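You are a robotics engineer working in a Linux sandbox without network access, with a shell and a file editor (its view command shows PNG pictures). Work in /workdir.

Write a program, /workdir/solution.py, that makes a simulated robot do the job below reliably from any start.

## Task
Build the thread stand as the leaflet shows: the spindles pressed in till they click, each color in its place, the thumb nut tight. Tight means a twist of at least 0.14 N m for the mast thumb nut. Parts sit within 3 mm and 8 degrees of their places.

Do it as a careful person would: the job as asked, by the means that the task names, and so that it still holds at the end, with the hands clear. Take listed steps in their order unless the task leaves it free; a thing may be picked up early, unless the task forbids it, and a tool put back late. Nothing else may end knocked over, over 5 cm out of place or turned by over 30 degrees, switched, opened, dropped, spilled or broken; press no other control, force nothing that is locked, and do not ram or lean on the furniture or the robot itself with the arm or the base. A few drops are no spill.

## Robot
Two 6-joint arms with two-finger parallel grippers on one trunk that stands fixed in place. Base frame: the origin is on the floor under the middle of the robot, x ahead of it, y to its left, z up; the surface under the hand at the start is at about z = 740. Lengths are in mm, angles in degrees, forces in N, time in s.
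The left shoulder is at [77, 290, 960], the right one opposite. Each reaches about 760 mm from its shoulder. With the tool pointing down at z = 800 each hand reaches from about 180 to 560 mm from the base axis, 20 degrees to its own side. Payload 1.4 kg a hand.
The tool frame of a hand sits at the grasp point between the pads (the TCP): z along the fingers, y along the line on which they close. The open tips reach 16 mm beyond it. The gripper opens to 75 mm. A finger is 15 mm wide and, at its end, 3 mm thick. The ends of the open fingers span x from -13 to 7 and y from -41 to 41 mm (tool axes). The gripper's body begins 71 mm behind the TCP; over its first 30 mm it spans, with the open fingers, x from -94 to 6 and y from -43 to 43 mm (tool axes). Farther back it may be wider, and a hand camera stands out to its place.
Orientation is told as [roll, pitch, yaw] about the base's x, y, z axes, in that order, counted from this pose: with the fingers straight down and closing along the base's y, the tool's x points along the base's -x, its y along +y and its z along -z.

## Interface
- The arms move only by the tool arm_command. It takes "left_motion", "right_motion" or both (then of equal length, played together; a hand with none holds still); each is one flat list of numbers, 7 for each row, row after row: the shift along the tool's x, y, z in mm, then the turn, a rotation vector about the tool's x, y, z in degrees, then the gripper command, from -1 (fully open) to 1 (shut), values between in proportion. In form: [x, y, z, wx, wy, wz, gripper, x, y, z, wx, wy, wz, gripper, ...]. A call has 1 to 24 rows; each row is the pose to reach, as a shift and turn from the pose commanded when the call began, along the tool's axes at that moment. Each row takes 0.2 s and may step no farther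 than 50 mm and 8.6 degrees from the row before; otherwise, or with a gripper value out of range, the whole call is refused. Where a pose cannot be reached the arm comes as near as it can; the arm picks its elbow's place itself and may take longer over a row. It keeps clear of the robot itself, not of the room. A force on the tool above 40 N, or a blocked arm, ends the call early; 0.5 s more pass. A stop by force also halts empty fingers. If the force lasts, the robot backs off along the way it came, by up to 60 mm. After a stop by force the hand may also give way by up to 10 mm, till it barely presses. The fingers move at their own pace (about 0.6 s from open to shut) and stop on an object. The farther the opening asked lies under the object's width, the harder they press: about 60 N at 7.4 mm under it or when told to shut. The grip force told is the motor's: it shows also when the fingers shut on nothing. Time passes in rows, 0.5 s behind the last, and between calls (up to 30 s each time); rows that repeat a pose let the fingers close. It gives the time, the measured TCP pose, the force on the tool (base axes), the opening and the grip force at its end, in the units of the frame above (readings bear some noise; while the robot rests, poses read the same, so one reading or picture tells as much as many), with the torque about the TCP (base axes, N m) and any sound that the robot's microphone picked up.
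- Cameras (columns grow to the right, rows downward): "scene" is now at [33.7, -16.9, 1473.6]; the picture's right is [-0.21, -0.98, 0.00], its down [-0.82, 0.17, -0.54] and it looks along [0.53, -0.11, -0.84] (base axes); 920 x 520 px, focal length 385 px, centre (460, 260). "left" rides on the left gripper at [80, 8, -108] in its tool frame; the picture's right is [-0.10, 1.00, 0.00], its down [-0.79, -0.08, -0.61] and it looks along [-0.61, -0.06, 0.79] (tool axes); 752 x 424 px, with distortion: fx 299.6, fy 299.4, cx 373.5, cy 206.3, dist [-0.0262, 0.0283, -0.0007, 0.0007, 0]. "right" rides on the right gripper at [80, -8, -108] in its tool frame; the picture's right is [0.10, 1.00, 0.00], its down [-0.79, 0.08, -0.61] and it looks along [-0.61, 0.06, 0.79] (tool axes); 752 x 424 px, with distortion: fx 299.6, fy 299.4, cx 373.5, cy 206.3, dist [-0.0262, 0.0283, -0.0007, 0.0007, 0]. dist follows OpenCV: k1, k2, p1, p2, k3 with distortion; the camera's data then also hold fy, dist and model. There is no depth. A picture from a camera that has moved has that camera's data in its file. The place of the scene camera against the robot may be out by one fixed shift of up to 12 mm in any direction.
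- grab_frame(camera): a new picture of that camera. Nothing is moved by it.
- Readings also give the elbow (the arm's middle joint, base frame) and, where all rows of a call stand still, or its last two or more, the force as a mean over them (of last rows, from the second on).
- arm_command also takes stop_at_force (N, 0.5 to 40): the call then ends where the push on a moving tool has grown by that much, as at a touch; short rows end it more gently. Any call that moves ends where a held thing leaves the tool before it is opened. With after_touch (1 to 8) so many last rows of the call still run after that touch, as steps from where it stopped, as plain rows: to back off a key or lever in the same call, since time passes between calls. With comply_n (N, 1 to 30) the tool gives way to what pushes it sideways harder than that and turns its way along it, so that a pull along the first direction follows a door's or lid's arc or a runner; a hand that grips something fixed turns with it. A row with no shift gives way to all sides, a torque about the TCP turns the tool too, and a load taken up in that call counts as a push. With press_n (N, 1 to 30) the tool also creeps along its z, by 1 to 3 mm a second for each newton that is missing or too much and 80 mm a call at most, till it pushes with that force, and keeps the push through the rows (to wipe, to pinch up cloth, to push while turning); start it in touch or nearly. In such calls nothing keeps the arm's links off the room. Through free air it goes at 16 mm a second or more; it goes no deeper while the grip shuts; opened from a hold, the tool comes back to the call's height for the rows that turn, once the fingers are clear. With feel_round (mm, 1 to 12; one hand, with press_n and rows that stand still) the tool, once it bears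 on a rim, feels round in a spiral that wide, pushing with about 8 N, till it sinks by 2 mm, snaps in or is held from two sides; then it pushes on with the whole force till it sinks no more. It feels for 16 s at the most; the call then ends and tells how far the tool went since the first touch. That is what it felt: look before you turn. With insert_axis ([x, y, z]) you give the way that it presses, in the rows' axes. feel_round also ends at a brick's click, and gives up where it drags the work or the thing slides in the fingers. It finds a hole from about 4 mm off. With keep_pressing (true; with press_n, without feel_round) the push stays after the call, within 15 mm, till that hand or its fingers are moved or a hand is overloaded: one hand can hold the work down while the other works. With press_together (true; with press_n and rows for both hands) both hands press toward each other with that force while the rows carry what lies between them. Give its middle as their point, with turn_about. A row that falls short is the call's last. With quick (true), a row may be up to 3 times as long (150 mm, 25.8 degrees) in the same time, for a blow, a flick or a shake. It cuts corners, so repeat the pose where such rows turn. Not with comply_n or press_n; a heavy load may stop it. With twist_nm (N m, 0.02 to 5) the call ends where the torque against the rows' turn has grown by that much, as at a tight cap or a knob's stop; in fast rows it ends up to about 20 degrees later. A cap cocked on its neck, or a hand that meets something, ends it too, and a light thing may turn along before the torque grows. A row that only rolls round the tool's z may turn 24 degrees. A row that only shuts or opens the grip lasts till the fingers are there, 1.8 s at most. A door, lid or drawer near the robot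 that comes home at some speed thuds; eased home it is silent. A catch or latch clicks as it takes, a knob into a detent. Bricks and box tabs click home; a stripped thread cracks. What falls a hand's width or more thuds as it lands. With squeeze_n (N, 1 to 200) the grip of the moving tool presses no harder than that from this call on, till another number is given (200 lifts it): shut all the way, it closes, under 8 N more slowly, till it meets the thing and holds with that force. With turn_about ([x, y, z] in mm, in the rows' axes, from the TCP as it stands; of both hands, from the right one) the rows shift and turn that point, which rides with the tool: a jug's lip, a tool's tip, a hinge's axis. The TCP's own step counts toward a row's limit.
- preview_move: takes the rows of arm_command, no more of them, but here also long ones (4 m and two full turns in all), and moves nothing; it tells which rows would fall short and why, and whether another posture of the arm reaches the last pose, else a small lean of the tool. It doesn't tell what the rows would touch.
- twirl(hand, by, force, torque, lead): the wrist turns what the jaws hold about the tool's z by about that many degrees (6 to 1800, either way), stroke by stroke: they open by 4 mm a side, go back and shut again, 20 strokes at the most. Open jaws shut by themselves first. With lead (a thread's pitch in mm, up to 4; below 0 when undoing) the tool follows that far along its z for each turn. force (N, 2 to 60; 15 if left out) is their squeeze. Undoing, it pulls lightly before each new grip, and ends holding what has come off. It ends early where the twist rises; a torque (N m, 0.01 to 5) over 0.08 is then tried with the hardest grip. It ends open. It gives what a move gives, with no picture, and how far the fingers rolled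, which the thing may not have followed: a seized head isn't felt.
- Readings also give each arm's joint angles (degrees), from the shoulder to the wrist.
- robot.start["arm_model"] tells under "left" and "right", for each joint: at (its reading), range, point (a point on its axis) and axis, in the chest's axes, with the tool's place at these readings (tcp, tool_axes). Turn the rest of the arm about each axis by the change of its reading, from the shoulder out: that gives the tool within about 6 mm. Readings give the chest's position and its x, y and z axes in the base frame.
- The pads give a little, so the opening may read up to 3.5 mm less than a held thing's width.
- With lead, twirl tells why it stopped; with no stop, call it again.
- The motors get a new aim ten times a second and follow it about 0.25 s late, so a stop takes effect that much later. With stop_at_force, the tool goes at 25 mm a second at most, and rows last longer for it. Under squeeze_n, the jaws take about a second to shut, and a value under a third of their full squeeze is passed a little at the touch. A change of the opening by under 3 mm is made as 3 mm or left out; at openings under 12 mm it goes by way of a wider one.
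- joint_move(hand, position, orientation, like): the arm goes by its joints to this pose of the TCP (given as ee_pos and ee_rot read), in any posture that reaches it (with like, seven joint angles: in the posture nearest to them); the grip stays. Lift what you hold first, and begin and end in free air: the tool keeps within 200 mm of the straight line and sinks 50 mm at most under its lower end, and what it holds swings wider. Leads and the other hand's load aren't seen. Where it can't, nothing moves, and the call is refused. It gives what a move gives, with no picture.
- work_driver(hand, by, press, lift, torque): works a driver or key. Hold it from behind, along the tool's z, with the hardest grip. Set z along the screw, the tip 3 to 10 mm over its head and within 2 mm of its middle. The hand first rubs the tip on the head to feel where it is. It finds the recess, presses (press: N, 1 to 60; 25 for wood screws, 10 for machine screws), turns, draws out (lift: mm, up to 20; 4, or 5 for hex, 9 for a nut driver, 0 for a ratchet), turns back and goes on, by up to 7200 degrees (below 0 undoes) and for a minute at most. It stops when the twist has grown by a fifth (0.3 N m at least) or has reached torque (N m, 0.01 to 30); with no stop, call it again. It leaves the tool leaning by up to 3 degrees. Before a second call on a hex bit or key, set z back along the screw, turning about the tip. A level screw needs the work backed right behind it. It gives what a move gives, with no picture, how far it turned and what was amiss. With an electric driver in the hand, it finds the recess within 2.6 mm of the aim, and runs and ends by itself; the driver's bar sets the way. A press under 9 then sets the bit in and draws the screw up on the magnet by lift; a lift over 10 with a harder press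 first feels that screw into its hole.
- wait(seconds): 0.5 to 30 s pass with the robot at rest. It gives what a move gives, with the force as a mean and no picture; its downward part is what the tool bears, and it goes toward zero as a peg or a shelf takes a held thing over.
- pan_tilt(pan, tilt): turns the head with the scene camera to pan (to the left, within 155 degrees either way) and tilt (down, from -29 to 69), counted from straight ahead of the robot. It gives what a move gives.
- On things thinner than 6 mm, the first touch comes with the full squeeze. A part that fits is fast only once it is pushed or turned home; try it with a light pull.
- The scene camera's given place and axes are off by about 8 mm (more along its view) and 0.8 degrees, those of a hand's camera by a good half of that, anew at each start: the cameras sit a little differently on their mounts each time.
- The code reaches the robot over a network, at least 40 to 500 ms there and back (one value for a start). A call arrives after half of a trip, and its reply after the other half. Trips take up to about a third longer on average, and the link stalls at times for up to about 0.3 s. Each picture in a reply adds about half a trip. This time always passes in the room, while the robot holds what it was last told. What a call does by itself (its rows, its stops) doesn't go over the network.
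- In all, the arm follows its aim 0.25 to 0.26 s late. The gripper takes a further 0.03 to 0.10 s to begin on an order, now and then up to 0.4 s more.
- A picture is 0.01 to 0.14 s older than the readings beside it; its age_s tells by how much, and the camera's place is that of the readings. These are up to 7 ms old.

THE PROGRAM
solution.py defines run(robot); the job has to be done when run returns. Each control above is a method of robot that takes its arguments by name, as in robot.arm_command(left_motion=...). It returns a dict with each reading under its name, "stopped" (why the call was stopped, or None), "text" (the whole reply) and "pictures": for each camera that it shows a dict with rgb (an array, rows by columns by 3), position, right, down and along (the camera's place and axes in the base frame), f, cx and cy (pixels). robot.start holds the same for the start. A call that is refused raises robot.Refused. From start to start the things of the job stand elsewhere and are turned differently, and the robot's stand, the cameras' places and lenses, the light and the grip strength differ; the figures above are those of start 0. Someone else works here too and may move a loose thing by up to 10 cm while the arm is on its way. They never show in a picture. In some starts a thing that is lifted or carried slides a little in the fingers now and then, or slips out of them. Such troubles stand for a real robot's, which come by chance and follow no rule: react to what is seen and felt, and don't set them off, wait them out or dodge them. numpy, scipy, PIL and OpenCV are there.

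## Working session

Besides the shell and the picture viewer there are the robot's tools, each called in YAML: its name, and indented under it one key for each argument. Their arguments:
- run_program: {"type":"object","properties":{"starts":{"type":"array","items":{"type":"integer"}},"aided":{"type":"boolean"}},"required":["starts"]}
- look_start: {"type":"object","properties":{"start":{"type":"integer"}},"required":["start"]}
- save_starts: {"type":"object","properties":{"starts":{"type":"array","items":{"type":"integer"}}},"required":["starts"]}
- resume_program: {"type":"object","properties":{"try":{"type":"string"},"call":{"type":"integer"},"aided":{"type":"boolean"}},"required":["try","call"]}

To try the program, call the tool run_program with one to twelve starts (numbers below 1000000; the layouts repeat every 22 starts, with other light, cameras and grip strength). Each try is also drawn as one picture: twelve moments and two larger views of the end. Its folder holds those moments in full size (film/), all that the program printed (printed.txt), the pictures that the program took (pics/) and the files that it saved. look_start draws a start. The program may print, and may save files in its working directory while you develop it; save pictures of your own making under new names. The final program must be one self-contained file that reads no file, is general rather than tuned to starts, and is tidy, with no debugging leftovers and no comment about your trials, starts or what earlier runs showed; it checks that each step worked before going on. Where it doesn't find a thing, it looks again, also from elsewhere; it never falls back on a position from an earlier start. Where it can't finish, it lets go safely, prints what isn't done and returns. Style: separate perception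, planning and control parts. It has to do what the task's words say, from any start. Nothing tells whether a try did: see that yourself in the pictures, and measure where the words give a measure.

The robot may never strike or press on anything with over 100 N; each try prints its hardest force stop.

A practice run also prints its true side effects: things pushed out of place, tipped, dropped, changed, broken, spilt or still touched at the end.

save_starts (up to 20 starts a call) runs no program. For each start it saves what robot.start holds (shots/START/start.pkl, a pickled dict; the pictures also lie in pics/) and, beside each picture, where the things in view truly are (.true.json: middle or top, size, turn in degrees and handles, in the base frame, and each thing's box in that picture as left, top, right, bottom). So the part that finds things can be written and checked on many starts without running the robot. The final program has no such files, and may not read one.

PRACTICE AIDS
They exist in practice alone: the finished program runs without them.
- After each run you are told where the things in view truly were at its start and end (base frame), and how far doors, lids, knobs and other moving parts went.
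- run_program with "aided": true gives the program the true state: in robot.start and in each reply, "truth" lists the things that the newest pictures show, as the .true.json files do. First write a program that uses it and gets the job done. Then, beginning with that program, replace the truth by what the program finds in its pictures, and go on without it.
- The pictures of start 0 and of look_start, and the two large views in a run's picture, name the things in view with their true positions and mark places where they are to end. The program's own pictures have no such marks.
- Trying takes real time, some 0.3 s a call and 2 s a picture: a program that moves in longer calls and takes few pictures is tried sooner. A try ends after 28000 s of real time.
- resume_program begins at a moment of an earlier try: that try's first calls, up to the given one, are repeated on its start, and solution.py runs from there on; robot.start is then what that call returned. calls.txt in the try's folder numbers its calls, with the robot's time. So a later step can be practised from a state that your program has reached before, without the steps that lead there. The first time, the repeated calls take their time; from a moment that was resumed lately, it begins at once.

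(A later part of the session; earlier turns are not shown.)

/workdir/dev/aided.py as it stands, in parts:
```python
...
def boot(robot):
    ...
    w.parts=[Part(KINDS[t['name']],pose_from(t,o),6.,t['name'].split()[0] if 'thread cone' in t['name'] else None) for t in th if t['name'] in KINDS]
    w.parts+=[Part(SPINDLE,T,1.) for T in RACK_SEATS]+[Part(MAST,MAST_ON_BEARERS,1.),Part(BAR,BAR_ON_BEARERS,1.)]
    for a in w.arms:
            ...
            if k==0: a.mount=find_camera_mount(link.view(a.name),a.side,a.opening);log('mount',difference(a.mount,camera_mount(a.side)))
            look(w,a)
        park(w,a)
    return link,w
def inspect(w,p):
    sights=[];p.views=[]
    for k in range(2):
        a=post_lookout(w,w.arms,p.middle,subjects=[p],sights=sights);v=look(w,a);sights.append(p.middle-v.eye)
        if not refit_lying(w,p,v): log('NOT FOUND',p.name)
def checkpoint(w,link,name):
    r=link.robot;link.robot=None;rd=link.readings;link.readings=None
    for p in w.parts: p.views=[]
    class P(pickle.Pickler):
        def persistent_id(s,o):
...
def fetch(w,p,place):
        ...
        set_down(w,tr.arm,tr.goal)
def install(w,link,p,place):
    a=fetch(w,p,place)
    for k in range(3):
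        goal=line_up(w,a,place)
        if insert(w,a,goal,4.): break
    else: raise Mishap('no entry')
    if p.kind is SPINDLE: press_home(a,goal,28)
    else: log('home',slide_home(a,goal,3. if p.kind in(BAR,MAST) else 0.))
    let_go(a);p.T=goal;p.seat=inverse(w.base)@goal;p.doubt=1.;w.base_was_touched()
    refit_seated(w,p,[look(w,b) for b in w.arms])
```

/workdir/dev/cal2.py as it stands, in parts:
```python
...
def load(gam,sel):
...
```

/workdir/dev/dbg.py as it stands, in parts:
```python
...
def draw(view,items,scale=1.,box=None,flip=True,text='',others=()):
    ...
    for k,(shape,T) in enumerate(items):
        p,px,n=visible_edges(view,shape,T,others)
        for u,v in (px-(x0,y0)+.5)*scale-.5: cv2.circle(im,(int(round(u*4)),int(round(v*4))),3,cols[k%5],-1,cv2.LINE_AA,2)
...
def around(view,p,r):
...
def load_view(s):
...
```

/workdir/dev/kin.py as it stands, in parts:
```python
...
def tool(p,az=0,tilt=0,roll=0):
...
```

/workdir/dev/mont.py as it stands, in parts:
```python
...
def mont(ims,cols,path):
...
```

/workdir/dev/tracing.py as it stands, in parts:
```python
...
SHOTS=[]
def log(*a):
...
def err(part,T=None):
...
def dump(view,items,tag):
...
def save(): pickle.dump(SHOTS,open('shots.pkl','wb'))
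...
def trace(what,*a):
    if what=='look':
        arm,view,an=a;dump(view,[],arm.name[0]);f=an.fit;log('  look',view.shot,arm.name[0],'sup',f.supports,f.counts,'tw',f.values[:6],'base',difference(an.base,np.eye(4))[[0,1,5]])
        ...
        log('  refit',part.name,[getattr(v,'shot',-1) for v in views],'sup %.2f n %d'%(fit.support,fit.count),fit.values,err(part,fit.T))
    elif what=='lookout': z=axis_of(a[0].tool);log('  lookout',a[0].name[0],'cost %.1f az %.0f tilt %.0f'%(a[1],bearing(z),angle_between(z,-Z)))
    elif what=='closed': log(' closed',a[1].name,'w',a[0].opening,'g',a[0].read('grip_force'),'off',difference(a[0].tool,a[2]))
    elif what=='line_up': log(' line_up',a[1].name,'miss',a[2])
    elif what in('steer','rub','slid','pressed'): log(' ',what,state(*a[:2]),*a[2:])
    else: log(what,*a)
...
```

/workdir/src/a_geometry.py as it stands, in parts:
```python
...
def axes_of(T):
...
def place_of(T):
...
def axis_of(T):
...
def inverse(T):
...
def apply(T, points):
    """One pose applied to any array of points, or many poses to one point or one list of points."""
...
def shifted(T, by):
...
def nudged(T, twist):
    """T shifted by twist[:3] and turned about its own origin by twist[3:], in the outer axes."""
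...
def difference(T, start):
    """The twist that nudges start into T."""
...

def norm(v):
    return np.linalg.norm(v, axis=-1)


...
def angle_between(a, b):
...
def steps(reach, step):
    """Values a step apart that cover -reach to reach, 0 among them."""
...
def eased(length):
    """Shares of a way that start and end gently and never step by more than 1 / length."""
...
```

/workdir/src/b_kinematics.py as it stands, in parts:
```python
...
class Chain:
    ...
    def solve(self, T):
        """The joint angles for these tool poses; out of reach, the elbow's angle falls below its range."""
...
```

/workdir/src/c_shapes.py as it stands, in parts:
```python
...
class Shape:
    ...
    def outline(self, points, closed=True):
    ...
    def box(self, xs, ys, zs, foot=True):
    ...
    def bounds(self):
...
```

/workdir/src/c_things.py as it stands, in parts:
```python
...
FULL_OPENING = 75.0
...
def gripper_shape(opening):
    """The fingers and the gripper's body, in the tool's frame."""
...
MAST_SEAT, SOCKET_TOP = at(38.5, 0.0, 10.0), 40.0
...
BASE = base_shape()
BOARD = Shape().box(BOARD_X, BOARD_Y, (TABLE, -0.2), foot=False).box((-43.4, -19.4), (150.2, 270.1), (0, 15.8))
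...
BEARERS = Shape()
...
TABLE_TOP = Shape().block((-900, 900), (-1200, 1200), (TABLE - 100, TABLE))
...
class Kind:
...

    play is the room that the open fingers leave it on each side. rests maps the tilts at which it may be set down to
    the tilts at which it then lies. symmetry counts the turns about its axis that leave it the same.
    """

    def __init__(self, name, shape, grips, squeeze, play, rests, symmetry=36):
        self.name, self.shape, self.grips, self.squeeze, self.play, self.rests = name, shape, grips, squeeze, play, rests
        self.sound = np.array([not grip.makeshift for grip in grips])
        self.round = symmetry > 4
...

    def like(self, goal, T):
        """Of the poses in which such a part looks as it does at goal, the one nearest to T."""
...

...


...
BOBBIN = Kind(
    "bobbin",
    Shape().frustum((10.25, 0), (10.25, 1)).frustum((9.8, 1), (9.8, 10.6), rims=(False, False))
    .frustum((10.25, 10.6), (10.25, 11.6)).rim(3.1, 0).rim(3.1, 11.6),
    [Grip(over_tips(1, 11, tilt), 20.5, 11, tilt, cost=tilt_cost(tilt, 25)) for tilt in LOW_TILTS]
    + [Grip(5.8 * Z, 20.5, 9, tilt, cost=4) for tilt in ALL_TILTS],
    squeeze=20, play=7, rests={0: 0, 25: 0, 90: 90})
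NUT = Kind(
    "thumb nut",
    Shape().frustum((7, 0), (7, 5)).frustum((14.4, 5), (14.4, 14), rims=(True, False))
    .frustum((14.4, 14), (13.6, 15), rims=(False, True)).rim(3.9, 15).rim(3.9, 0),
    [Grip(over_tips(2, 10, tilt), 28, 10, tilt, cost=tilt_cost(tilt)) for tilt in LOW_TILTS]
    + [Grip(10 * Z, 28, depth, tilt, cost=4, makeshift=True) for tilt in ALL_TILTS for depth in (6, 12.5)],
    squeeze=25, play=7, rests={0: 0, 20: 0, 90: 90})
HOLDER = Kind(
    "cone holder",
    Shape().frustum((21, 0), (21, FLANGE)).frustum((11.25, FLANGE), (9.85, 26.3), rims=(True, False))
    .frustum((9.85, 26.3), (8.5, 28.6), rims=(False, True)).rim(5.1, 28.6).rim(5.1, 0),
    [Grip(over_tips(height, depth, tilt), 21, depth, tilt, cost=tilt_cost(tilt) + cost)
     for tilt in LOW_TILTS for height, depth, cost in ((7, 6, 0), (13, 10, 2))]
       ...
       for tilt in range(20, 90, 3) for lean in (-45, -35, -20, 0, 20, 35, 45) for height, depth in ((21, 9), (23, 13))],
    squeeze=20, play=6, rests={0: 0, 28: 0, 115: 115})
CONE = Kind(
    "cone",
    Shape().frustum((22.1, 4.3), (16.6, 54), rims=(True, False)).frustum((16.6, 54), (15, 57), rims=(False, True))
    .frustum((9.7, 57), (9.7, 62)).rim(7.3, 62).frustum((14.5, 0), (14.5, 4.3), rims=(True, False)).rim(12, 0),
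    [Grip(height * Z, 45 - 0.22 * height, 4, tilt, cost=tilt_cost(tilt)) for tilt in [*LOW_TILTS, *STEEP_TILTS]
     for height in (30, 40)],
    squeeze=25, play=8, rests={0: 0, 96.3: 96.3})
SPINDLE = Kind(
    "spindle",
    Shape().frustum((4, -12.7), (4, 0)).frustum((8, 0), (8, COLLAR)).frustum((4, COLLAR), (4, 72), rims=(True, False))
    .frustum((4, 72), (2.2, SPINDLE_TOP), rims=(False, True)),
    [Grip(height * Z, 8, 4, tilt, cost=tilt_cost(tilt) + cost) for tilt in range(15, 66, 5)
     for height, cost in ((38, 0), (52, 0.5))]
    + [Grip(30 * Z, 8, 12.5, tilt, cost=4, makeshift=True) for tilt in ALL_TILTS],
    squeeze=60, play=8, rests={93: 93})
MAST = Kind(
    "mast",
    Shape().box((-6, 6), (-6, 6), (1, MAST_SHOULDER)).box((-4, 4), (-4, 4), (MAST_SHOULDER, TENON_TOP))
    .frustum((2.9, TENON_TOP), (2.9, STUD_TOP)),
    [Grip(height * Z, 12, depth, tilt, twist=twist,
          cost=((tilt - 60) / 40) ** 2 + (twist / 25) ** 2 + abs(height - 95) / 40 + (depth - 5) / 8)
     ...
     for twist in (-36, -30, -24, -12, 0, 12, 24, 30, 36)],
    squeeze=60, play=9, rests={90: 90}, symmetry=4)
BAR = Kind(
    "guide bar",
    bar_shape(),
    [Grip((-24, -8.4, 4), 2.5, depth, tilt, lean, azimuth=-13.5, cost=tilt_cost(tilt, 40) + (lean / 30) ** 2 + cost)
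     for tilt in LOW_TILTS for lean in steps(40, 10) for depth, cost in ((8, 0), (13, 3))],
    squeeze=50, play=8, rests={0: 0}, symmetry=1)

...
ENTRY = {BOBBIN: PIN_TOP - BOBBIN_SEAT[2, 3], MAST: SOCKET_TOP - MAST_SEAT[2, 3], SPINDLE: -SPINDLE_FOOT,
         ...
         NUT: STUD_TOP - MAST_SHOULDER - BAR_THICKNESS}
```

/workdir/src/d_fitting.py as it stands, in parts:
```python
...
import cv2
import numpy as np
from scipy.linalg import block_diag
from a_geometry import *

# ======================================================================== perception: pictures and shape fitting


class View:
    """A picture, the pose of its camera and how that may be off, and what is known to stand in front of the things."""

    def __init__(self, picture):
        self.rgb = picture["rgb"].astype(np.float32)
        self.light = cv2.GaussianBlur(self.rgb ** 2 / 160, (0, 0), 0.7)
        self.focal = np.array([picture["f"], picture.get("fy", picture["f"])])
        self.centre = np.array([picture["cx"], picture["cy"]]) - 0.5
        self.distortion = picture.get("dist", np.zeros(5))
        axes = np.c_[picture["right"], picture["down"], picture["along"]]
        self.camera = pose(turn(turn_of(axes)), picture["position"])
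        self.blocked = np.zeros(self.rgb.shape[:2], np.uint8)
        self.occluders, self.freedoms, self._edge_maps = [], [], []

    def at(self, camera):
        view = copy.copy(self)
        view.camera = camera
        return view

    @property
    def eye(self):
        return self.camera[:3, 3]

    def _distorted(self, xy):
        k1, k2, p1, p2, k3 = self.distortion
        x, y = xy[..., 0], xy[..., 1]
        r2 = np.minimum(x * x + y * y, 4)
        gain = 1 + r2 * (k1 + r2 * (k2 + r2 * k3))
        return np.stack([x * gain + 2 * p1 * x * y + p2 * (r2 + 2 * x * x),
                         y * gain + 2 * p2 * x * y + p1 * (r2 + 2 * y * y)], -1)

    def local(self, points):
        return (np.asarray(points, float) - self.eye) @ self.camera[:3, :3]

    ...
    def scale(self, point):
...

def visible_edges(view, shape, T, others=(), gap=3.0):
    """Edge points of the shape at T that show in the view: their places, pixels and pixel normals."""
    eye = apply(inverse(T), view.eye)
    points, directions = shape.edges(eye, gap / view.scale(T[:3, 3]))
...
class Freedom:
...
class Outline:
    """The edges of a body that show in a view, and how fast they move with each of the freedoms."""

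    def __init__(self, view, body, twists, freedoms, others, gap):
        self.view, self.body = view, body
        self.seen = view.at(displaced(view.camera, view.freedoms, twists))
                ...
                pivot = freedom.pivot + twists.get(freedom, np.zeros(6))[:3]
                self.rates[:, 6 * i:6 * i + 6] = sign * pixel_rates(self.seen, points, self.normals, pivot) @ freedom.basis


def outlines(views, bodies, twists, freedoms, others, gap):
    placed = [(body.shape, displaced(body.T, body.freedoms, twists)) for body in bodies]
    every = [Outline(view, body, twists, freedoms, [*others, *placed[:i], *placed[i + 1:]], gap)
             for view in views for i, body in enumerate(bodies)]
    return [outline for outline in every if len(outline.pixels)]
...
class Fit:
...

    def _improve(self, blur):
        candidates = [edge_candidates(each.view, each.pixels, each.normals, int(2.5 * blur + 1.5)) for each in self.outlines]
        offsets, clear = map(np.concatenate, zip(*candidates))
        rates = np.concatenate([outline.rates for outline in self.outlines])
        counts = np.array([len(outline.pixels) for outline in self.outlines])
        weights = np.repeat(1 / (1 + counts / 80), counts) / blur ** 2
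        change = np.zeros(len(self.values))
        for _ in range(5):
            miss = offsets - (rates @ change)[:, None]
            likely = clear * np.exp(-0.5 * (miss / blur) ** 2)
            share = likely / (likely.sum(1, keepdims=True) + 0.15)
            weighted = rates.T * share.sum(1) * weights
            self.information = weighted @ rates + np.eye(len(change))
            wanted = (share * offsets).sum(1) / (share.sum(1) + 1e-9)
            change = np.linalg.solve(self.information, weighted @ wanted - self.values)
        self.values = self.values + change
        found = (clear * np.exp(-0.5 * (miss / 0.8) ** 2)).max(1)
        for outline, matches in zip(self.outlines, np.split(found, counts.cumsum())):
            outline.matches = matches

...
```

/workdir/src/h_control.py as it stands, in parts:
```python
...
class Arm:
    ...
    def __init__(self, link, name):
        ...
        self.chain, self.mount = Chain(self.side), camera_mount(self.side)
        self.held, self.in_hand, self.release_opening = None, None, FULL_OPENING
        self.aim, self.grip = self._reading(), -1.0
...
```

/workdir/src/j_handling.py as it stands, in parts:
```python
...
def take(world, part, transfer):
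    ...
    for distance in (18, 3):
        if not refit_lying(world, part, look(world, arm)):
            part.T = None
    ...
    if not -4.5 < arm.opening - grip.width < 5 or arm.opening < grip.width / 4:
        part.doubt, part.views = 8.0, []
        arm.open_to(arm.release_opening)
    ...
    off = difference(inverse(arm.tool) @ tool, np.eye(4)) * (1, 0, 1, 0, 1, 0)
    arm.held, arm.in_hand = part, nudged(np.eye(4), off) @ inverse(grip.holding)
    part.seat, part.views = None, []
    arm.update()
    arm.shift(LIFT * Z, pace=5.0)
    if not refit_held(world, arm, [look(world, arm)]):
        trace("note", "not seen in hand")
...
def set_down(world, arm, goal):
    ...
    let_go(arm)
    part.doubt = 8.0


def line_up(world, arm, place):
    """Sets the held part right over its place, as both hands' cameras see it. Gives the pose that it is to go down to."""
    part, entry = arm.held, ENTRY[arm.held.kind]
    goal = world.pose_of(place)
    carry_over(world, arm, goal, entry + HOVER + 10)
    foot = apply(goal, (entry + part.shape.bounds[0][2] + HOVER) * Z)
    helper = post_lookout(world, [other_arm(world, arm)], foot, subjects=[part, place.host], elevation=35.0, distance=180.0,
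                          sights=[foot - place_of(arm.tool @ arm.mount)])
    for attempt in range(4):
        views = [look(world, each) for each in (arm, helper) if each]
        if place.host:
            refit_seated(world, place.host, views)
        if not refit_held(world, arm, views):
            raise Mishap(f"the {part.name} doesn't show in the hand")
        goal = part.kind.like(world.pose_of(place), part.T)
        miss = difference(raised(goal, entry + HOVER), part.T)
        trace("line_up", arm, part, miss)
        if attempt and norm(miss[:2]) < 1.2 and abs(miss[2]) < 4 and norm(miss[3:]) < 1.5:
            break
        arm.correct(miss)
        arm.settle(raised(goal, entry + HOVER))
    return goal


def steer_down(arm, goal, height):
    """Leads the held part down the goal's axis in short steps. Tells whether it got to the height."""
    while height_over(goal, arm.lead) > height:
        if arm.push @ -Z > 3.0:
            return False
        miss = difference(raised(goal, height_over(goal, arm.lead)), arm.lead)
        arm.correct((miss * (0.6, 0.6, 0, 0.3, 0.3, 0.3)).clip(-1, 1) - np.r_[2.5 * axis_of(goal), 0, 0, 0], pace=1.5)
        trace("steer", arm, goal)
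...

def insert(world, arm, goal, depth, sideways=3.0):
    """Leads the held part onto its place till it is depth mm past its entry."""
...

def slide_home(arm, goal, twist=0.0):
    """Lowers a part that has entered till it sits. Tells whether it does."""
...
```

```bash
cd /workdir; python3 - <<'E'
import re
def sub(path,old,new,count=1):
    s=open(path).read();assert old in s,(path,old);open(path,'w').write(s.replace(old,new,count))
sub('src/d_fitting.py','''             for view in views for i, body in enumerate(bodies)]''','''             for view in views for i, body in enumerate(bodies) if body not in view.ignored]''')
sub('src/d_fitting.py','self.occluders, self.freedoms, self._edge_maps = [], [], []','self.occluders, self.freedoms, self.ignored, self._edge_maps = [], [], [], []')
sub('src/d_fitting.py','''gap=3.0):
        self.freedoms = list(dict.fromkeys(freedom for each in (*views, *bodies) for freedom in each.freedoms))
''','''gap=3.0, only=None):
        self.freedoms = only or list(dict.fromkeys(freedom for each in (*views, *bodies) for freedom in each.freedoms))
''')
sub('src/a_geometry.py','''def norm(v):''','''def twist_about(pivot, T, start):
    """The twist about the pivot that moves start into T."""
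    return difference(T @ inverse(start) @ at(*pivot), at(*pivot))


def norm(v):''')
sub('src/c_things.py','''    play is the room that the open fingers leave it on each side. rests maps the tilts at which it may be set down to
    the tilts at which it then lies. symmetry counts the turns about its axis that leave it the same.
    """

    def __init__(self, name, shape, grips, squeeze, play, rests, symmetry=36):
        self.name, self.shape, self.grips, self.squeeze, self.play, self.rests = name, shape, grips, squeeze, play, rests
''','''    play is the room that the open fingers leave it on each side; wobble, the degrees by which it may lie askew on the
    pads; slack, the mm and degrees by which it may be off when seated. rests maps the tilts at which it may be set down
    to the tilts at which it then lies. symmetry counts the turns about its axis that leave it the same.
    """

    def __init__(self, name, shape, grips, squeeze, play, wobble, slack, rests, symmetry=36):
        self.name, self.shape, self.grips, self.squeeze, self.play = name, shape, grips, squeeze, play
        self.wobble, self.slack, self.rests = wobble, slack, rests
''')
for old,new in (('squeeze=20, play=7, ','wobble=2, slack=(0.3, 0.5), '),('squeeze=25, play=7, ','wobble=2, slack=((0.3, 0.3, 3), 1), '),('squeeze=20, play=6, ','wobble=1.5, slack=(0.4, 0.5), '),('squeeze=25, play=8, ','wobble=2.5, slack=(1, 2), '),('squeeze=60, play=8, ','wobble=0.7, slack=(0, 0), '),('squeeze=60, play=9, ','wobble=0.5, slack=(0.2, (0.6, 0.6, 1.5)), '),('squeeze=50, play=8, ','wobble=3, slack=(0.3, (0.7, 0.7, 2.5)), ')):
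    sub('src/c_things.py',old,old+new)
open('src/f_world.py','w').write('''import numpy as np
from a_geometry import *
from c_things import *
from d_fitting import *

# ======================================================================== what is known of the room


class Mishap(Exception):
    """Something didn't go as planned."""


class Part:
    """One part of the kit. T is its pose, None while it is lost; doubt says within how many mm that is known.

    A part lies level if its height and tilt follow from its support. It has a place once it sits on the stand.
    """

    def __init__(self, kind, T=None, doubt=12.0, colour=None):
        self.kind, self.shape, self.T, self.doubt, self.colour = kind, kind.shape, T, doubt, colour
        self.name = f"{colour} {kind.name}" if colour else kind.name
        self.level, self.place = True, None

    @property
    def middle(self):
        return apply(self.T, self.shape.middle)


class Place:
    """Where a part belongs: at an offset from the part that carries it, or from the base."""

    def __init__(self, offset, host=None):
        self.offset, self.host = offset, host


class World:
    def __init__(self):
        self.base, self.base_covariance = np.eye(4), scatter((0.3, 0.3, 0), (0, 0, 0.1))
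        self.parts, self.seated, self.arms, self.fixtures = [], [], [], []

    def base_was_touched(self):
        self.base_covariance = self.base_covariance + scatter((1.5, 1.5, 0), (0, 0, 0.7))

    def seat(self, part, place):
        part.T, part.place, part.doubt = self.pose_of(place), place, 1.0
        self.seated.append(part)

    def pose_of(self, place):
        return (place.host.T if place.host else self.base) @ place.offset

    def placed(self, *without):
        return [part for part in self.parts if part.T is not None and part not in without]

    def occluders(self, *without):
        return [(part.shape, part.T) for part in self.placed(*without)]

    def grippers(self, *without):
        return [(gripper_shape(round(arm.opening)), arm.tool) for arm in self.arms if arm not in without]

    def supports(self):
        return [(TABLE_TOP, np.eye(4)), (BOARD, np.eye(4)), (BEARERS, np.eye(4))]

    def obstacles(self, *without):
        """Shapes, their poses, and how much extra room to leave them."""
        return ([(BASE, self.base, 0.0), *self.fixtures]
                + [(part.shape, part.T, part.doubt) for part in self.placed(*without)]
                + [(arm.shape, arm.tool, 12.0) for arm in self.arms if arm not in without])
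''')
open('src/i_sight.py','w').write('''import numpy as np
from a_geometry import *
from c_things import *
from d_fitting import *
from e_calibration import *
from f_world import *
from tracing import trace

# ======================================================================== perception: the parts in the hands' cameras

FOUND = 0.33  # the least share of a part's edges that must show where they should


class Sighting:
    """Pictures from the arms' cameras, placed by the board, the base and what sits on it. Parts can be fitted in."""

    def __init__(self, world, arms):
        self.world, self.twists = world, {}
        self.hands = {arm: Freedom(place_of(arm.tool), arm.calibration.spread()) for arm in arms}
        self.base = Body(BASE, world.base, Freedom(place_of(world.base), world.base_covariance))
        self.board, self.parts = Body(BOARD, np.eye(4)), {}
        for part in world.seated:
            self.parts[part] = self.seated_body(part, part.place, part.kind.slack)
        self.views = [self._placed_view(arm) for arm in arms]

    def seated_body(self, part, place, slack):
        host = self.parts[place.host] if place.host else self.base
        T = host.T @ place.offset
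        return Body(part.shape, T, Freedom(place_of(T), scatter(*slack)), *host.freedoms)

    @property
    def bodies(self):
        return [self.board, self.base, *self.parts.values()]

    def _placed_view(self, arm):
        view = arm.view()
        view.occluders, view.freedoms = self.world.grippers(arm), [self.hands[arm]]
        fit = anchor(view, self.bodies, self.world.occluders(*self.parts))
        holds = fit.support() > 0.3 and len(fit.matches()) > 50
        view.ignored = [body for body in self.bodies if not holds or fit.support(body) < 0.25]
        if holds:
            self.twists.update(fit.twists)
        trace("anchor", self, arm, view, fit)
        return view

    def find(self, part, guesses, reach, tries=2):
        """Fits the part in, from the best of the guesses: a body and its twist. The first view is searched reach mm round."""
        view = self.views[0]
        others = self.world.occluders(part, *self.parts)
        others += [(body.shape, displaced(body.T, body.freedoms, self.twists)) for body in self.bodies]
        scored = []
        for body, twist in guesses:
            freedom = body.freedoms[0]
            score, twists = search(view, [body], {**self.twists, freedom: twist}, freedom, reach * view.scale(freedom.pivot), others)
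            scored.append((score, body, twists))
        body, twist = guesses[0]
        fits = [(body, Fit([view], [body], twists, others, (4, 2, 1.2, 0.8), 2.0, only=body.freedoms[:1]))
                for body, twists in [(body, {**self.twists, body.freedoms[0]: twist}), *best_of(scored, tries)]]
        body, fit = max(fits, key=lambda pair: pair[1].merit)
        trace("find", self, part, body, fit)
        if fit.support() > FOUND:
            self.parts[part], self.twists = body, fit.twists
        return fit.support() > FOUND

    def conclude(self):
        """Fits everything together, and updates the world and the arms' calibration by it."""
        world = self.world
        fit = Fit(self.views, self.bodies, self.twists, world.occluders(*self.parts), (4, 2, 1.2, 0.8, 0.6), 2.5)
        world.base, world.base_covariance = fit.pose(self.base), fit.covariance(self.base.freedoms[0])
        for part, body in self.parts.items():
            part.T = fit.pose(body)
        for arm, freedom in self.hands.items():
            if arm.held in self.parts:
                arm.in_hand = inverse(nudged(arm.tool, fit.twists.get(freedom, np.zeros(6)))) @ arm.held.T
            arm.calibration.learn(fit.twists.get(freedom, np.zeros(6)), fit.covariance(freedom))
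            arm.update()
        trace("conclude", self, fit)
        return fit


def lying_body(shape, T, level, doubt, turn_doubt):
    spreads = ((doubt, doubt, 0.4), (0.2, 0.2, turn_doubt)) if level else ((doubt, doubt, 2.0), turn_doubt + 2)
    return Body(shape, T, Freedom(apply(T, shape.middle), scatter(*spreads)))


def see_lying(world, arm, part):
    """Corrects the pose of a loose part by a new picture. Tells whether it is still there."""
    sighting = Sighting(world, [arm])
    found = sighting.find(part, [(lying_body(part.shape, part.T, part.level, part.doubt + 1, 2), np.zeros(6))], part.doubt + 8)
    sighting.conclude()
    if found:
        part.doubt = 2.0
    return found


def see_held(world, arm, helper=None):
    """Corrects how the part lies in the arm's hand. Tells whether it was seen there."""
    part, pivot, axes = arm.held, place_of(arm.tool), axes_of(arm.tool)
    sighting = Sighting(world, [arm, helper] if helper else [arm])
    wobble = part.kind.wobble
    slide = Freedom(pivot, scatter((2.5, 0.7, 2.5), (wobble, 5, wobble), axes))
    body = Body(part.shape, arm.tool @ arm.as_gripped, slide, sighting.hands[arm])
    known = twist_about(pivot, part.T, body.T)
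    guesses = [(body, known + np.r_[0, 0, 0, axes[:, 1] * angle]) for angle in sorted(steps(16, 4), key=abs)]
    found = sighting.find(part, guesses, 8)
    sighting.conclude()
    return found


def see_seated(world, arms, part, place):
    """Tells whether the part sits at its place."""
    sighting = Sighting(world, arms)
    body = sighting.seated_body(part, place, ((2, 2, 6), 3))
    found = sighting.find(part, [(body, np.r_[0, 0, height, 0, 0, 0]) for height in (0, 5, 10)], 3)
    sighting.conclude()
    miss = difference(part.T, world.pose_of(place))
    trace("note", "seated", found, miss)
    return found and norm(miss[:3]) < 3 and norm(miss[3:5]) < 7
''')
s=open('src/j_handling.py').read()
s=s.replace('refit_lying(world, part, look(world, arm))','see_lying(world, arm, part)')
s=s.replace("part.doubt, part.views = 8.0, []","part.doubt = 8.0")
s=s.replace('''    arm.held, arm.in_hand = part, nudged(np.eye(4), off) @ inverse(grip.holding)
    part.seat, part.views = None, []
''','''    arm.held = part
    arm.in_hand = arm.as_gripped = nudged(np.eye(4), off) @ inverse(grip.holding)
''')
s=s.replace('refit_held(world, arm, [look(world, arm)])','see_held(world, arm)')
a=s.index('def line_up');b=s.index('def rub')
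s=s[:a]+'''def line_up(world, arm, place):
    """Sets the held part right over its place, as both hands' cameras see it. Gives the pose that it is to go down to."""
    part, entry = arm.held, ENTRY[arm.held.kind]
    goal = world.pose_of(place)
    if norm(place_of(part.T) - place_of(raised(goal, entry + HOVER))) > 15:
        carry_over(world, arm, goal, entry + HOVER + 10)
    foot = apply(goal, (entry + part.shape.bounds[0][2] + HOVER) * Z)
    helper = post_lookout(world, [other_arm(world, arm)], foot, subjects=[part, place.host], elevation=35.0, distance=180.0,
                          sights=[foot - place_of(arm.tool @ arm.mount)])
    for attempt in range(4):
        if not see_held(world, arm, helper):
            raise Mishap(f"the {part.name} doesn't show in the hand")
        goal = part.kind.like(world.pose_of(place), part.T)
        miss = difference(raised(goal, entry + HOVER), part.T)
        trace("line_up", arm, part, miss)
        arm.settle(raised(goal, entry + HOVER))
        if attempt and norm(miss[:2]) < 2.5 and norm(miss[3:]) < 2.5:
            break
    return goal


def bear_down(arm, goal, height, force):
    """Lowers the held part toward this height over the goal, and ends with a light push down."""
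    miss = difference(raised(goal, height), arm.lead) * (0.7, 0.7, 1, 0, 0, 0)
    twist = difference(arm.calibration.reading_for(shifted(arm.tool, miss[:3])), arm.reading)
    aims = nudged(arm.aim, np.outer(eased(norm(twist[:3]) / 2.5), twist))
    arm.must_play(np.r_[aims, arm.loaded(aims[-1], -force * np.outer(eased(2), axis_of(goal)))])
    trace("bear", arm, goal)


'''+s[b:]
a=s.index('def insert');b=s.index('def slide_home')
s=s[:a]+'''def insert(world, arm, goal, depth, sideways=3.0, down=3.0):
    """Leads the held part onto its place till it is depth mm past its entry. Else it lifts it off again."""
    wanted = ENTRY[arm.held.kind] - depth
    bear_down(arm, goal, wanted, down / 2)
    world.base_was_touched()
    for share in (0.7, 1.1):
        if height_over(goal, arm.lead) > wanted:
            rub(arm, goal, share * sideways, down=down)
    if height_over(goal, arm.lead) > wanted + 1:
        arm.relax()
        arm.shift((HOVER + 3) * axis_of(goal), pace=3.0)
        return False
    return True


'''+s[b:]
open('src/j_handling.py','w').write(s)
sub('src/h_control.py','self.held, self.in_hand, self.release_opening = None, None, FULL_OPENING','self.held, self.in_hand, self.as_gripped, self.release_opening = None, None, None, FULL_OPENING')

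s=open('dev/tracing.py').read()
a=s.index("    if what=='look':");b=s.index("    elif what=='lookout'")
s=s[:a]+'''    if what=='anchor':
        sg,arm,view,f=a;dump(view,[],arm.name[0]);view.arm=arm
        log('  look',view.shot,arm.name[0],'sup',' '.join(f'{f.support(b):.2f}/{len(f.matches(b))}' for b in sg.bodies if len(f.matches(b))),'ign',len(view.ignored),'tw',f.twists.get(view.freedoms[0],np.zeros(6)))
    elif what=='find':
        sg,part,body,f=a
        if f.support()<.4: log('  WEAK find',part.name,'sup %.2f n %d'%(f.support(),len(f.matches())),err(part,f.pose(body)))
        sg.subject=part
    elif what=='conclude':
        sg,f=a
        for v in sg.views:
            SHOTS[v.shot]['camera']=v.arm.tool@v.arm.mount;SHOTS[v.shot]['items']=[('base',sg.world.base)]+[(p.kind.name,p.T) for p in sg.world.placed()]
        p=getattr(sg,'subject',None)
        if p in sg.parts:
            b=sg.parts[p];log('  fit',p.name,[v.shot for v in sg.views],' '.join(f'{f.support(b,v):.2f}/{len(f.matches(b,v))}' for v in sg.views),f.twists[b.freedoms[0]],err(p),'base',difference(sg.world.base,np.eye(4))[[0,1,5]])
'''+s[b:]
s=s.replace("in('steer','rub'","in('bear','turn','rub'")
open('dev/tracing.py','w').write(s)

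s=open('dev/aided.py').read()
s=s.replace("look(w,a)\n        park","Sighting(w,[a]).conclude()\n        park")
a=s.index('def inspect');b=s.index('def checkpoint')
s=s[:a]+'''def inspect(w,p):
    a=post_lookout(w,w.arms,p.middle,subjects=[p])
    if not see_lying(w,a,p): log('NOT FOUND',p.name)
'''+s[b:]
s=s.replace("    for p in w.parts: p.views=[]\n","")
s=s.replace("    w.parts+=[Part(SPINDLE","    for p in w.parts: p.level=not 5<angle_between(axis_of(p.T),Z)<85\n    w.parts+=[Part(SPINDLE")
a=s.index('def install')
s=s[:a]+'''def install(w,link,p,place):
    a=fetch(w,p,place);top=p.kind in(BAR,NUT)
    for k in range(3):
        goal=line_up(w,a,place)
        if insert(w,a,goal,4.,1.6 if top else 3.,2. if top else 3.): break
    else: raise Mishap('no entry')
    if p.kind is SPINDLE: press_home(a,goal,28)
    else: log('home',slide_home(a,goal,3. if p.kind in(BAR,MAST) else 0.))
    let_go(a);see_seated(w,w.arms,p,place);w.seat(p,place);w.base_was_touched()
'''
open('dev/aided.py','w').write(s)
E
cat > solution.py <<'E'
import sys;sys.path.insert(0,'/workdir/dev')
from aided import *
def run(robot):
  try:
    link,w=boot(robot);of=lambda k:[p for p in w.parts if p.kind is k];checkpoint(w,link,'boot')
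    m=of(MAST)[0];install(w,link,m,Place(MAST_SEAT));checkpoint(w,link,'mast')
    b=of(BAR)[0];install(w,link,b,Place(at(0,0,191),m));checkpoint(w,link,'bar')
    n=of(NUT)[0];pl=Place(at(0,0,8),b);a=fetch(w,n,pl);goal=line_up(w,a,pl);checkpoint(w,link,'nut')
  except Exception: log(traceback.format_exc())
  finally: save()
E
export OMP_NUM_THREADS=1 OPENBLAS_NUM_THREADS=1; time python3 dev/fake.py 11; sed 's/  */ /g; s/\[ /[/g; s/ \]/]/g' /tmp/fake/log.txt | cut -c1-170 | grep -v " look "
```

```text
#4 ['cone holder', 'red thread cone', 'cone holder', 'yellow thread cone', 'cone holder', 'blue thread cone', 'wound bobbin', 'mast thumb nut', 'spindle', 'spindle', 'spi
#4 origin [504.5 30. 751.]
#6 lookout l cost 0.3 az -46 tilt 15
#7 mount [0. 0. 0. 0. 0. 0.]
#9 lookout l cost 0.1 az -25 tilt 30
#12 lookout l cost 0.1 az -16 tilt 15
#17 lookout r cost 0.4 az 52 tilt 15
#18 mount [0. 0. 0. 0. 0. 0.]
#20 lookout r cost 0.2 az 31 tilt 30
#22 lookout r cost 0.5 az 23 tilt 15
#25 checkpoint boot clock 38.099999999999994 real 6
#25 PLAN mast left True cost 4.1 az23 tilt26 lean24 hold az0 tilt80 lean0 [-9.85 0. 96.74]
#29 fit mast [6] 0.78/185 [-0.25 0.04 0.16 0. 0.01 0.05] err[-0.25 0.54 0.16] tilt 90.0/90 base [0.05 0.31 0.01]
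#31 fit mast [7] 0.86/114 [-0.12 0.02 0.19 0.01 0.01 0.03] err[-0.36 0.56 0.35] tilt 90.0/90 base [0.06 0.27 0.01]
#34 closed mast w 11.0 g 0.0 off [-0.29 -0.07 1.08 0.01 0.02 0.01]
#36 fit mast [8] 0.81/48 [-0.55 0. 1.43 0.24 0.23 0.17] err[-0.69 1.62 1.9] tilt 90.3/90 base [0.05 0.25 0.01]
#41 lookout r cost 3.7 az 79 tilt 45
#43 fit mast [9, 10] 0.82/48 0.66/91 [-0.92 0.05 0.88 -0.01 0.76 -0.53] err[-1.58 -11.18 4.59] tilt 0.9/0 base [0.06 0.25 0.02]
#43 line_up mast miss [-0.47 13.14 -14.6 0.91 0.08 1.98]
#48 fit mast [11, 12] 0.82/46 0.72/94 [-0.86 0.04 1.61 -0. 1.1 -0.55] err[-3.29 -17.92 7.57] tilt 0.5/1 base [0.06 0.26 0.02]
#48 line_up mast miss [1.49 8.19 -4.57 0.54 -0.07 1.53]
#52 fit mast [13, 14] 0.82/46 0.70/93 [-0.94 0.04 1.59 0. 1.22 -0.57] err[-2.89 -22.17 9.52] tilt 0.3/2 base [0.07 0.26 0.03]
#52 line_up mast miss [1.1 4.95 -2.52 0.27 -0.07 1.26]
#56 fit mast [15, 16] 0.82/46 0.68/90 [-1.14 0.04 1.8 0.01 1.26 -0.56] err[-3.73 -24.89 11.] tilt 0.2/2 base [0.07 0.26 0.03]
#56 line_up mast miss [0.94 3.45 -2. 0.15 -0.07 0.97]
#59 bear off[-6.72 5.79 13.52 1.58 1.85 -0.15] push[-0.03 0.01 0.02] F[0. 0. 0.] w11.0
#60 slid off[-6.81 5.92 -3.97 1.59 1.92 -0.13] push[0.01 -0. -0.01] F[0. 0. 0.] w11.0
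#60 home True
#65 fit mast [17, 18] 0.76/214 0.78/113 [-8.24 -0.9 -7.6 1.67 2.03 -2.88] err[-4.53 -31.75 6.28] tilt 2.6/4 base [0.03 0.28 0.08]
#65 note seated True [-8.23 -0.9 -7.6 1.67 2.03 -2.88]
#65 checkpoint mast clock 89.59999999999998 real 11
#65 PLAN guide bar right True cost 3.0 az-14 tilt50 lean0 hold az-14 tilt50 lean0 [-29.96 -6.97 9.14]
#73 fit guide bar [19] 0.75/258 [0.48 0.06 0.02 -0.01 0.08 0.1] err[0.38 1.06 0.02] tilt 0.1/0 base [0.03 0.28 0.08]
#75 fit guide bar [20] 0.76/227 [-0.37 -0.03 0.03 -0. -0. -0.] err[0.02 1.03 0.05] tilt 0.1/0 base [0.03 0.28 0.08]
#78 closed guide bar w 1.5 g 0.0 off [-0.23 0.05 1.12 -0.01 -0.01 0.]
#80 fit guide bar [21] 0.73/200 [-0.1 -0.14 0.09 0.05 -0.1 0.03] err[-0.16 0.88 -0.02] tilt 0.1/0 base [0.03 0.28 0.08]
#84 lookout l cost 4.6 az -74 tilt 60
#86 fit guide bar [22, 23] 0.62/203 0.17/193 [-0.13 -0.32 0.57 0.08 0.88 0.1] err[1.16 4.42 -4.71] tilt 1.6/0 base [-0.24 0.64 0.22]
#86 line_up guide bar miss [-0.01 -0.54 -5.44 -0.49 -1.36 0.14]
#90 fit guide bar [24, 25] 0.73/200 0.20/183 [-0.13 -0.13 0.09 0.05 -0.08 0.02] err[0.38 5.17 -5.96] tilt 0.5/2 base [-0.24 0.64 0.22]
#90 line_up guide bar miss [-0.23 -1.63 0.83 0.41 0.24 -0.3]
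#92 bear off[-2.66 -0.82 9.25 -0.74 0.96 0.2] push[0.02 0. -0.01] F[0. 0. 0.] w1.5
#93 slid off[-2.63 -0.8 -3.98 -0.75 0.96 0.2] push[0.01 -0. -0.01] F[0. 0. 0.] w1.5
#93 home True
#98 WEAK find guide bar sup 0.40 n 210 err[1.75 3.71 5.95] tilt 7.6/1
#98 fit guide bar [26, 27] 0.41/193 0.12/251 [-0.06 0.63 10.85 4.45 -4.84 2.12] err[1.1 4.48 5.09] tilt 6.7/1 base [-0.31 1.34 0.54]
#98 note seated True [-0.11 0.63 10.85 4.52 -4.78 2.13]
#98 checkpoint bar clock 140.99999999999997 real 14
#101 lookout r cost 0.9 az 54 tilt 30
#102 fit thumb nut [28] 0.59/125 [0.5 1.89 0.04 -0.03 -0. -0.01] err[0.66 1.89 0.04] tilt 0.0/0 base [0.41 0.54 -0.16]
#102 PLAN thumb nut right True cost 1.3 az50 tilt45 lean-0 hold az0 tilt45 lean0 [-7.07 0. 18.4]
#107 fit thumb nut [29] 0.59/138 [-0.4 -0.71 0.03 0.01 -0.01 0.] err[0.25 1.18 0.07] tilt 0.0/0 base [-0.03 0.16 -0.14]
#109 fit thumb nut [30] 0.56/151 [0.03 0.09 0.06 0.01 -0.02 0.] err[0.29 1.27 0.13] tilt 0.0/0 base [0.13 0.19 -0.12]
#112 closed thumb nut w 27.0 g 0.0 off [-0.11 -0.16 1.05 0.02 0.03 0.1]
#114 fit thumb nut [31] 0.49/98 [-0.24 -0.3 -0.46 0.24 -0.24 -0.01] err[0.85 1.91 -0.39] tilt 0.4/0 base [0.22 0.41 -0.09]
#118 lookout l cost 2.8 az -59 tilt 45
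#120 fit thumb nut [32, 33] 0.49/98 0.00/47 [-0.23 -0.26 -0.47 0.16 -0.27 0.01] err[1.24 6.53 -2.49] tilt 0.1/0 base [-0.01 0.65 -0.07]
#120 line_up thumb nut miss [-1.61 1.21 -10.96 -0.85 -0.01 -0.]
#124 fit thumb nut [34, 35] 0.48/98 0.00/46 [-0.23 -0.26 -0.46 0.2 -0.27 0.02] err[1.03 6.27 -3.14] tilt 0.7/1 base [-0.26 0.75 -0.05]
#124 line_up thumb nut miss [-0.34 -0.81 -2.47 -0.19 0.2 -0.]
#125 checkpoint nut clock 180.69999999999993 real 18
real	0m18.817s
user	0m18.559s
sys	0m0.238s
```

```bash
cd /workdir; sed 's/  */ /g; s/\[ /[/g; s/ \]/]/g' /tmp/fake/log.txt | cut -c1-170 | grep " look " | sed -n 7,18p; cat > dev/ov.py <<'E'
"ov.py run idx cols scale [box]: shots with the fitted items"
import sys;sys.path[:0]=['/workdir/src','/workdir/dev']
from dbg import *
from c_things import *
SH={k.name:k.shape for k in (BOBBIN,NUT,HOLDER,CONE,SPINDLE,MAST,BAR)};SH['base']=BASE
S=pickle.load(open(sys.argv[1]+'/shots.pkl','rb'));idx=eval(sys.argv[2]);cols=int(sys.argv[3]);sc=float(sys.argv[4]);box=eval(sys.argv[5]) if len(sys.argv)>5 else None
ims=[]
for i in idx:
    v=load_view(S[i]);its=[(BOARD,np.eye(4))]+[(SH[n],T) for n,T in S[i]['items']]
    b=box
    if box and len(box)==2: b=around(v,box[0],box[1])
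    ims.append(draw(v,its,sc,b,S[i]['cam']!='scene',f"{i} {S[i]['tag']}",its))
mont(ims,cols,'/workdir/v/m.png')
E
sed -i 's/p,px,n=visible_edges(view,shape,T,others)$/p,px,n=visible_edges(view,shape,T,[o for o in others if o[1] is not T])/' dev/dbg.py; python3 dev/ov.py /tmp/fake "[9,10]" 2 1
```

```text
#29 look 6 l sup 0.74/108 0.69/77 ign 0 tw [0.31 -0.1 0.37 -0. -0.03 0.01]
#31 look 7 l sup 0.71/58 0.75/38 ign 0 tw [0.02 -0.32 -0.1 -0. 0.01 0.02]
#36 look 8 l sup 0.73/62 0.80/76 ign 0 tw [-0.03 0.02 0.17 0.04 0. -0.01]
#42 look 9 l sup ign 2 tw [0. 0. 0. 0. 0. 0.]
#43 look 10 r sup 0.29/264 0.57/381 ign 0 tw [0.69 0.21 -0.14 0.05 -0.22 0.23]
#47 look 11 l sup ign 2 tw [0. 0. 0. 0. 0. 0.]
#48 look 12 r sup 0.30/265 0.57/377 ign 0 tw [-0.02 -0.01 0.02 -0. -0. 0.01]
#51 look 13 l sup ign 2 tw [0. 0. 0. 0. 0. 0.]
#52 look 14 r sup 0.30/265 0.57/376 ign 0 tw [-0.01 -0.01 0.01 -0. 0. 0.01]
#55 look 15 l sup ign 2 tw [0. 0. 0. 0. 0. 0.]
#56 look 16 r sup 0.30/265 0.57/376 ign 0 tw [-0.02 -0.01 0.01 -0. 0. 0.01]
#64 look 17 l sup ign 2 tw [0. 0. 0. 0. 0. 0.]
```

View /workdir/v/m.png

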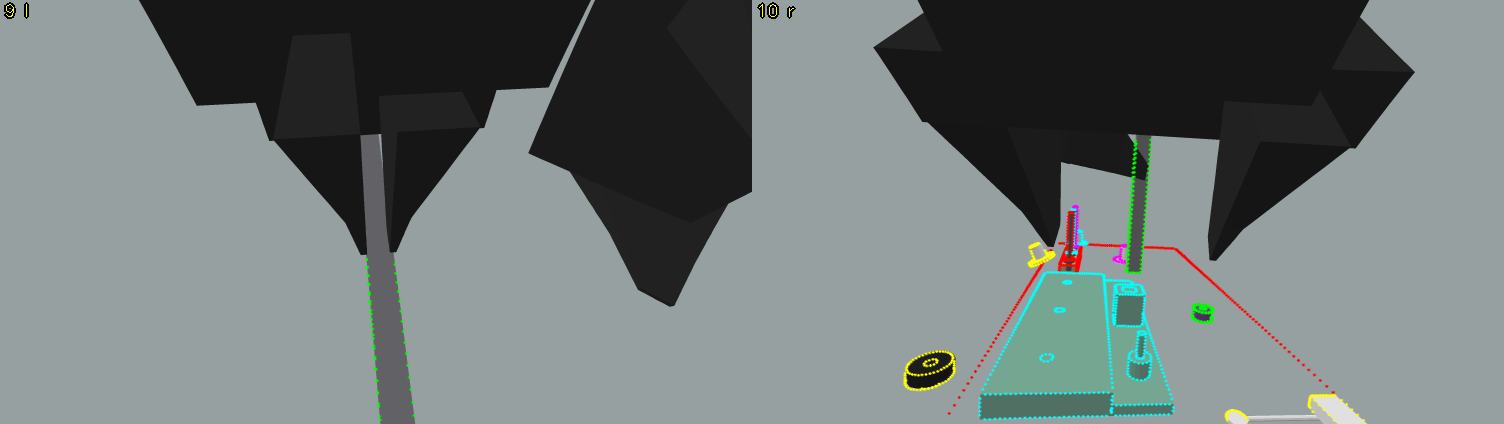

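```bash
cd /workdir; cat > dev/ed.py <<'E'
def sub(path,old,new,count=1):
    s=open(path).read();assert old in s,(path,old);open(path,'w').write(s.replace(old,new,count))
def between(path,a,b,new):
    s=open(path).read();i=s.index(a);j=s.index(b,i) if b else len(s);open(path,'w').write(s[:i]+new+s[j:])
E
python3 - <<'E'
import sys;sys.path.insert(0,'dev');from ed import *
between('src/d_fitting.py','    def _improve','        found = (clear','''    def _improve(self, blur):
        candidates = [edge_candidates(each.view, each.pixels, each.normals, int(2.5 * blur + 1.5)) for each in self.outlines]
        offsets, clear = map(np.concatenate, zip(*candidates))
        rates = np.c_[np.concatenate([outline.rates for outline in self.outlines]),
                      block_diag(*(outline.swell[:, None] for outline in self.outlines))]
        counts = np.array([len(outline.pixels) for outline in self.outlines])
        weights = np.repeat(1 / (1 + counts / 50), counts) / blur ** 2
        values = np.r_[self.values, np.zeros(len(counts))]
        change = 0 * values
        for _ in range(5):
            miss = offsets - (rates @ change)[:, None]
            likely = clear * np.exp(-0.5 * (miss / blur) ** 2)
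            share = likely / (likely.sum(1, keepdims=True) + 0.15)
            weighted = rates.T * share.sum(1) * weights
            self.information = weighted @ rates + np.eye(len(values))
            wanted = (share * offsets).sum(1) / (share.sum(1) + 1e-9)
            change = np.linalg.solve(self.information, weighted @ wanted - values)
        self.values = (values + change)[:len(self.values)]
''')
sub('src/d_fitting.py','''    """The edges of a body that show in a view, and how fast they move with each of the freedoms."""
''','''    """The edges of a body that show in a view, and how fast they move with each of the freedoms."""

    SWELL = 0.45  # by how many pixels light and shade make things look stouter or slimmer
''')
sub('src/d_fitting.py','''pixel_rates(self.seen, points, self.normals, pivot) @ freedom.basis
''','''pixel_rates(self.seen, points, self.normals, pivot) @ freedom.basis

    @property
    def swell(self):
        outward = ((self.pixels - self.pixels.mean(0)) * self.normals).sum(1)
        return self.SWELL * np.tanh(outward / 2)
''')
sub('src/i_sight.py','scatter((2.5, 0.7, 2.5)','scatter((1.5, 0.6, 1.5)')
sub('src/i_sight.py','''    found = sighting.find(part, guesses, 8)
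    sighting.conclude()
    return found
''','''    if not sighting.find(part, guesses, 8):
        return None
    fit = sighting.conclude()
    return [place_of(part.T) - view.eye for view in sighting.views
            if fit.support(body, view) > 0.25 and len(fit.matches(view=view)) > len(fit.matches(body, view)) + 60]
''')
sub('src/i_sight.py','''"""Corrects how the part lies in the arm's hand. Tells whether it was seen there."""''','''"""Corrects how the part lies in the arm's hand; None if it isn't there.

    Gives the lines of sight along which both it and the stand showed.
    """''')
sub('src/j_handling.py','if not see_held(world, arm):\n        trace','if see_held(world, arm) is None:\n        trace')
between('src/j_handling.py','    foot = apply(goal','def bear_down','''    foot = apply(goal, (entry + part.shape.bounds[0][2] + HOVER) * Z)
    sights, is_pinned = [foot - place_of(arm.tool @ arm.mount)], False
    for attempt in range(4):
        if not is_pinned:
            helper = post_lookout(world, [other_arm(world, arm)], foot, subjects=[part, place.host], sights=sights,
                                  elevation=35.0, distance=180.0)
        seen = see_held(world, arm, helper)
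        if seen is None:
            raise Mishap(f"the {part.name} doesn't show in the hand")
        sights = (sights if attempt else []) + seen
        is_pinned = attempt > 1 or any(35 < angle_between(a, b) < 145 for a in sights for b in sights)
        goal = part.kind.like(world.pose_of(place), part.T)
        miss = difference(raised(goal, entry + HOVER), part.T)
        trace("line_up", arm, part, miss, is_pinned)
        arm.settle(raised(goal, entry + HOVER))
        if attempt and is_pinned and norm(miss[:2]) < 3 and norm(miss[3:]) < 2.5:
            break
    return goal


''')
sub('dev/tracing.py',"'miss',a[2])","'miss',*a[2:])")
E
export OMP_NUM_THREADS=1 OPENBLAS_NUM_THREADS=1; time python3 dev/fake.py 11; sed 's/  */ /g; s/\[ /[/g; s/ \]/]/g' /tmp/fake/log.txt | cut -c1-170 | grep -v " look " | sed -n '17,$p'
```

```text
#41 lookout r cost 3.7 az 79 tilt 45
#43 fit mast [9, 10] 0.83/48 0.74/85 [-0.37 -0.13 0.17 0.02 0.36 -0.64] err[-1.27 -4.1 1.21] tilt 1.3/1 base [0.05 0.21 0.02]
#43 line_up mast miss [-2. 5.2 -12.24 0.45 1.26 1.82] False
#45 Traceback (most recent call last):
 File "/workdir/solution.py", line 6, in run
 m=of(MAST)[0];install(w,link,m,Place(MAST_SEAT));checkpoint(w,link,'mast')
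 ~~~~~~~^^^^^^^^^^^^^^^^^^^^^^^^^^^
 File "/workdir/dev/aided.py", line 50, in install
 goal=line_up(w,a,place)
 File "/workdir/src/j_handling.py", line 130, in line_up
 helper = post_lookout(world, [other_arm(world, arm)], foot, subjects=[part, place.host], sights=sights,
 elevation=35.0, distance=180.0)
 File "/workdir/src/j_handling.py", line 41, in post_lookout
 travel(world, arm, tool)
 ~~~~~~^^^^^^^^^^^^^^^^^^
 File "/workdir/src/j_handling.py", line 22, in travel
 raise Mishap(f"the {arm.name} arm has no free way")
f_world.Mishap: the right arm has no free way

real	0m9.703s
user	0m9.627s
sys	0m0.096s
```

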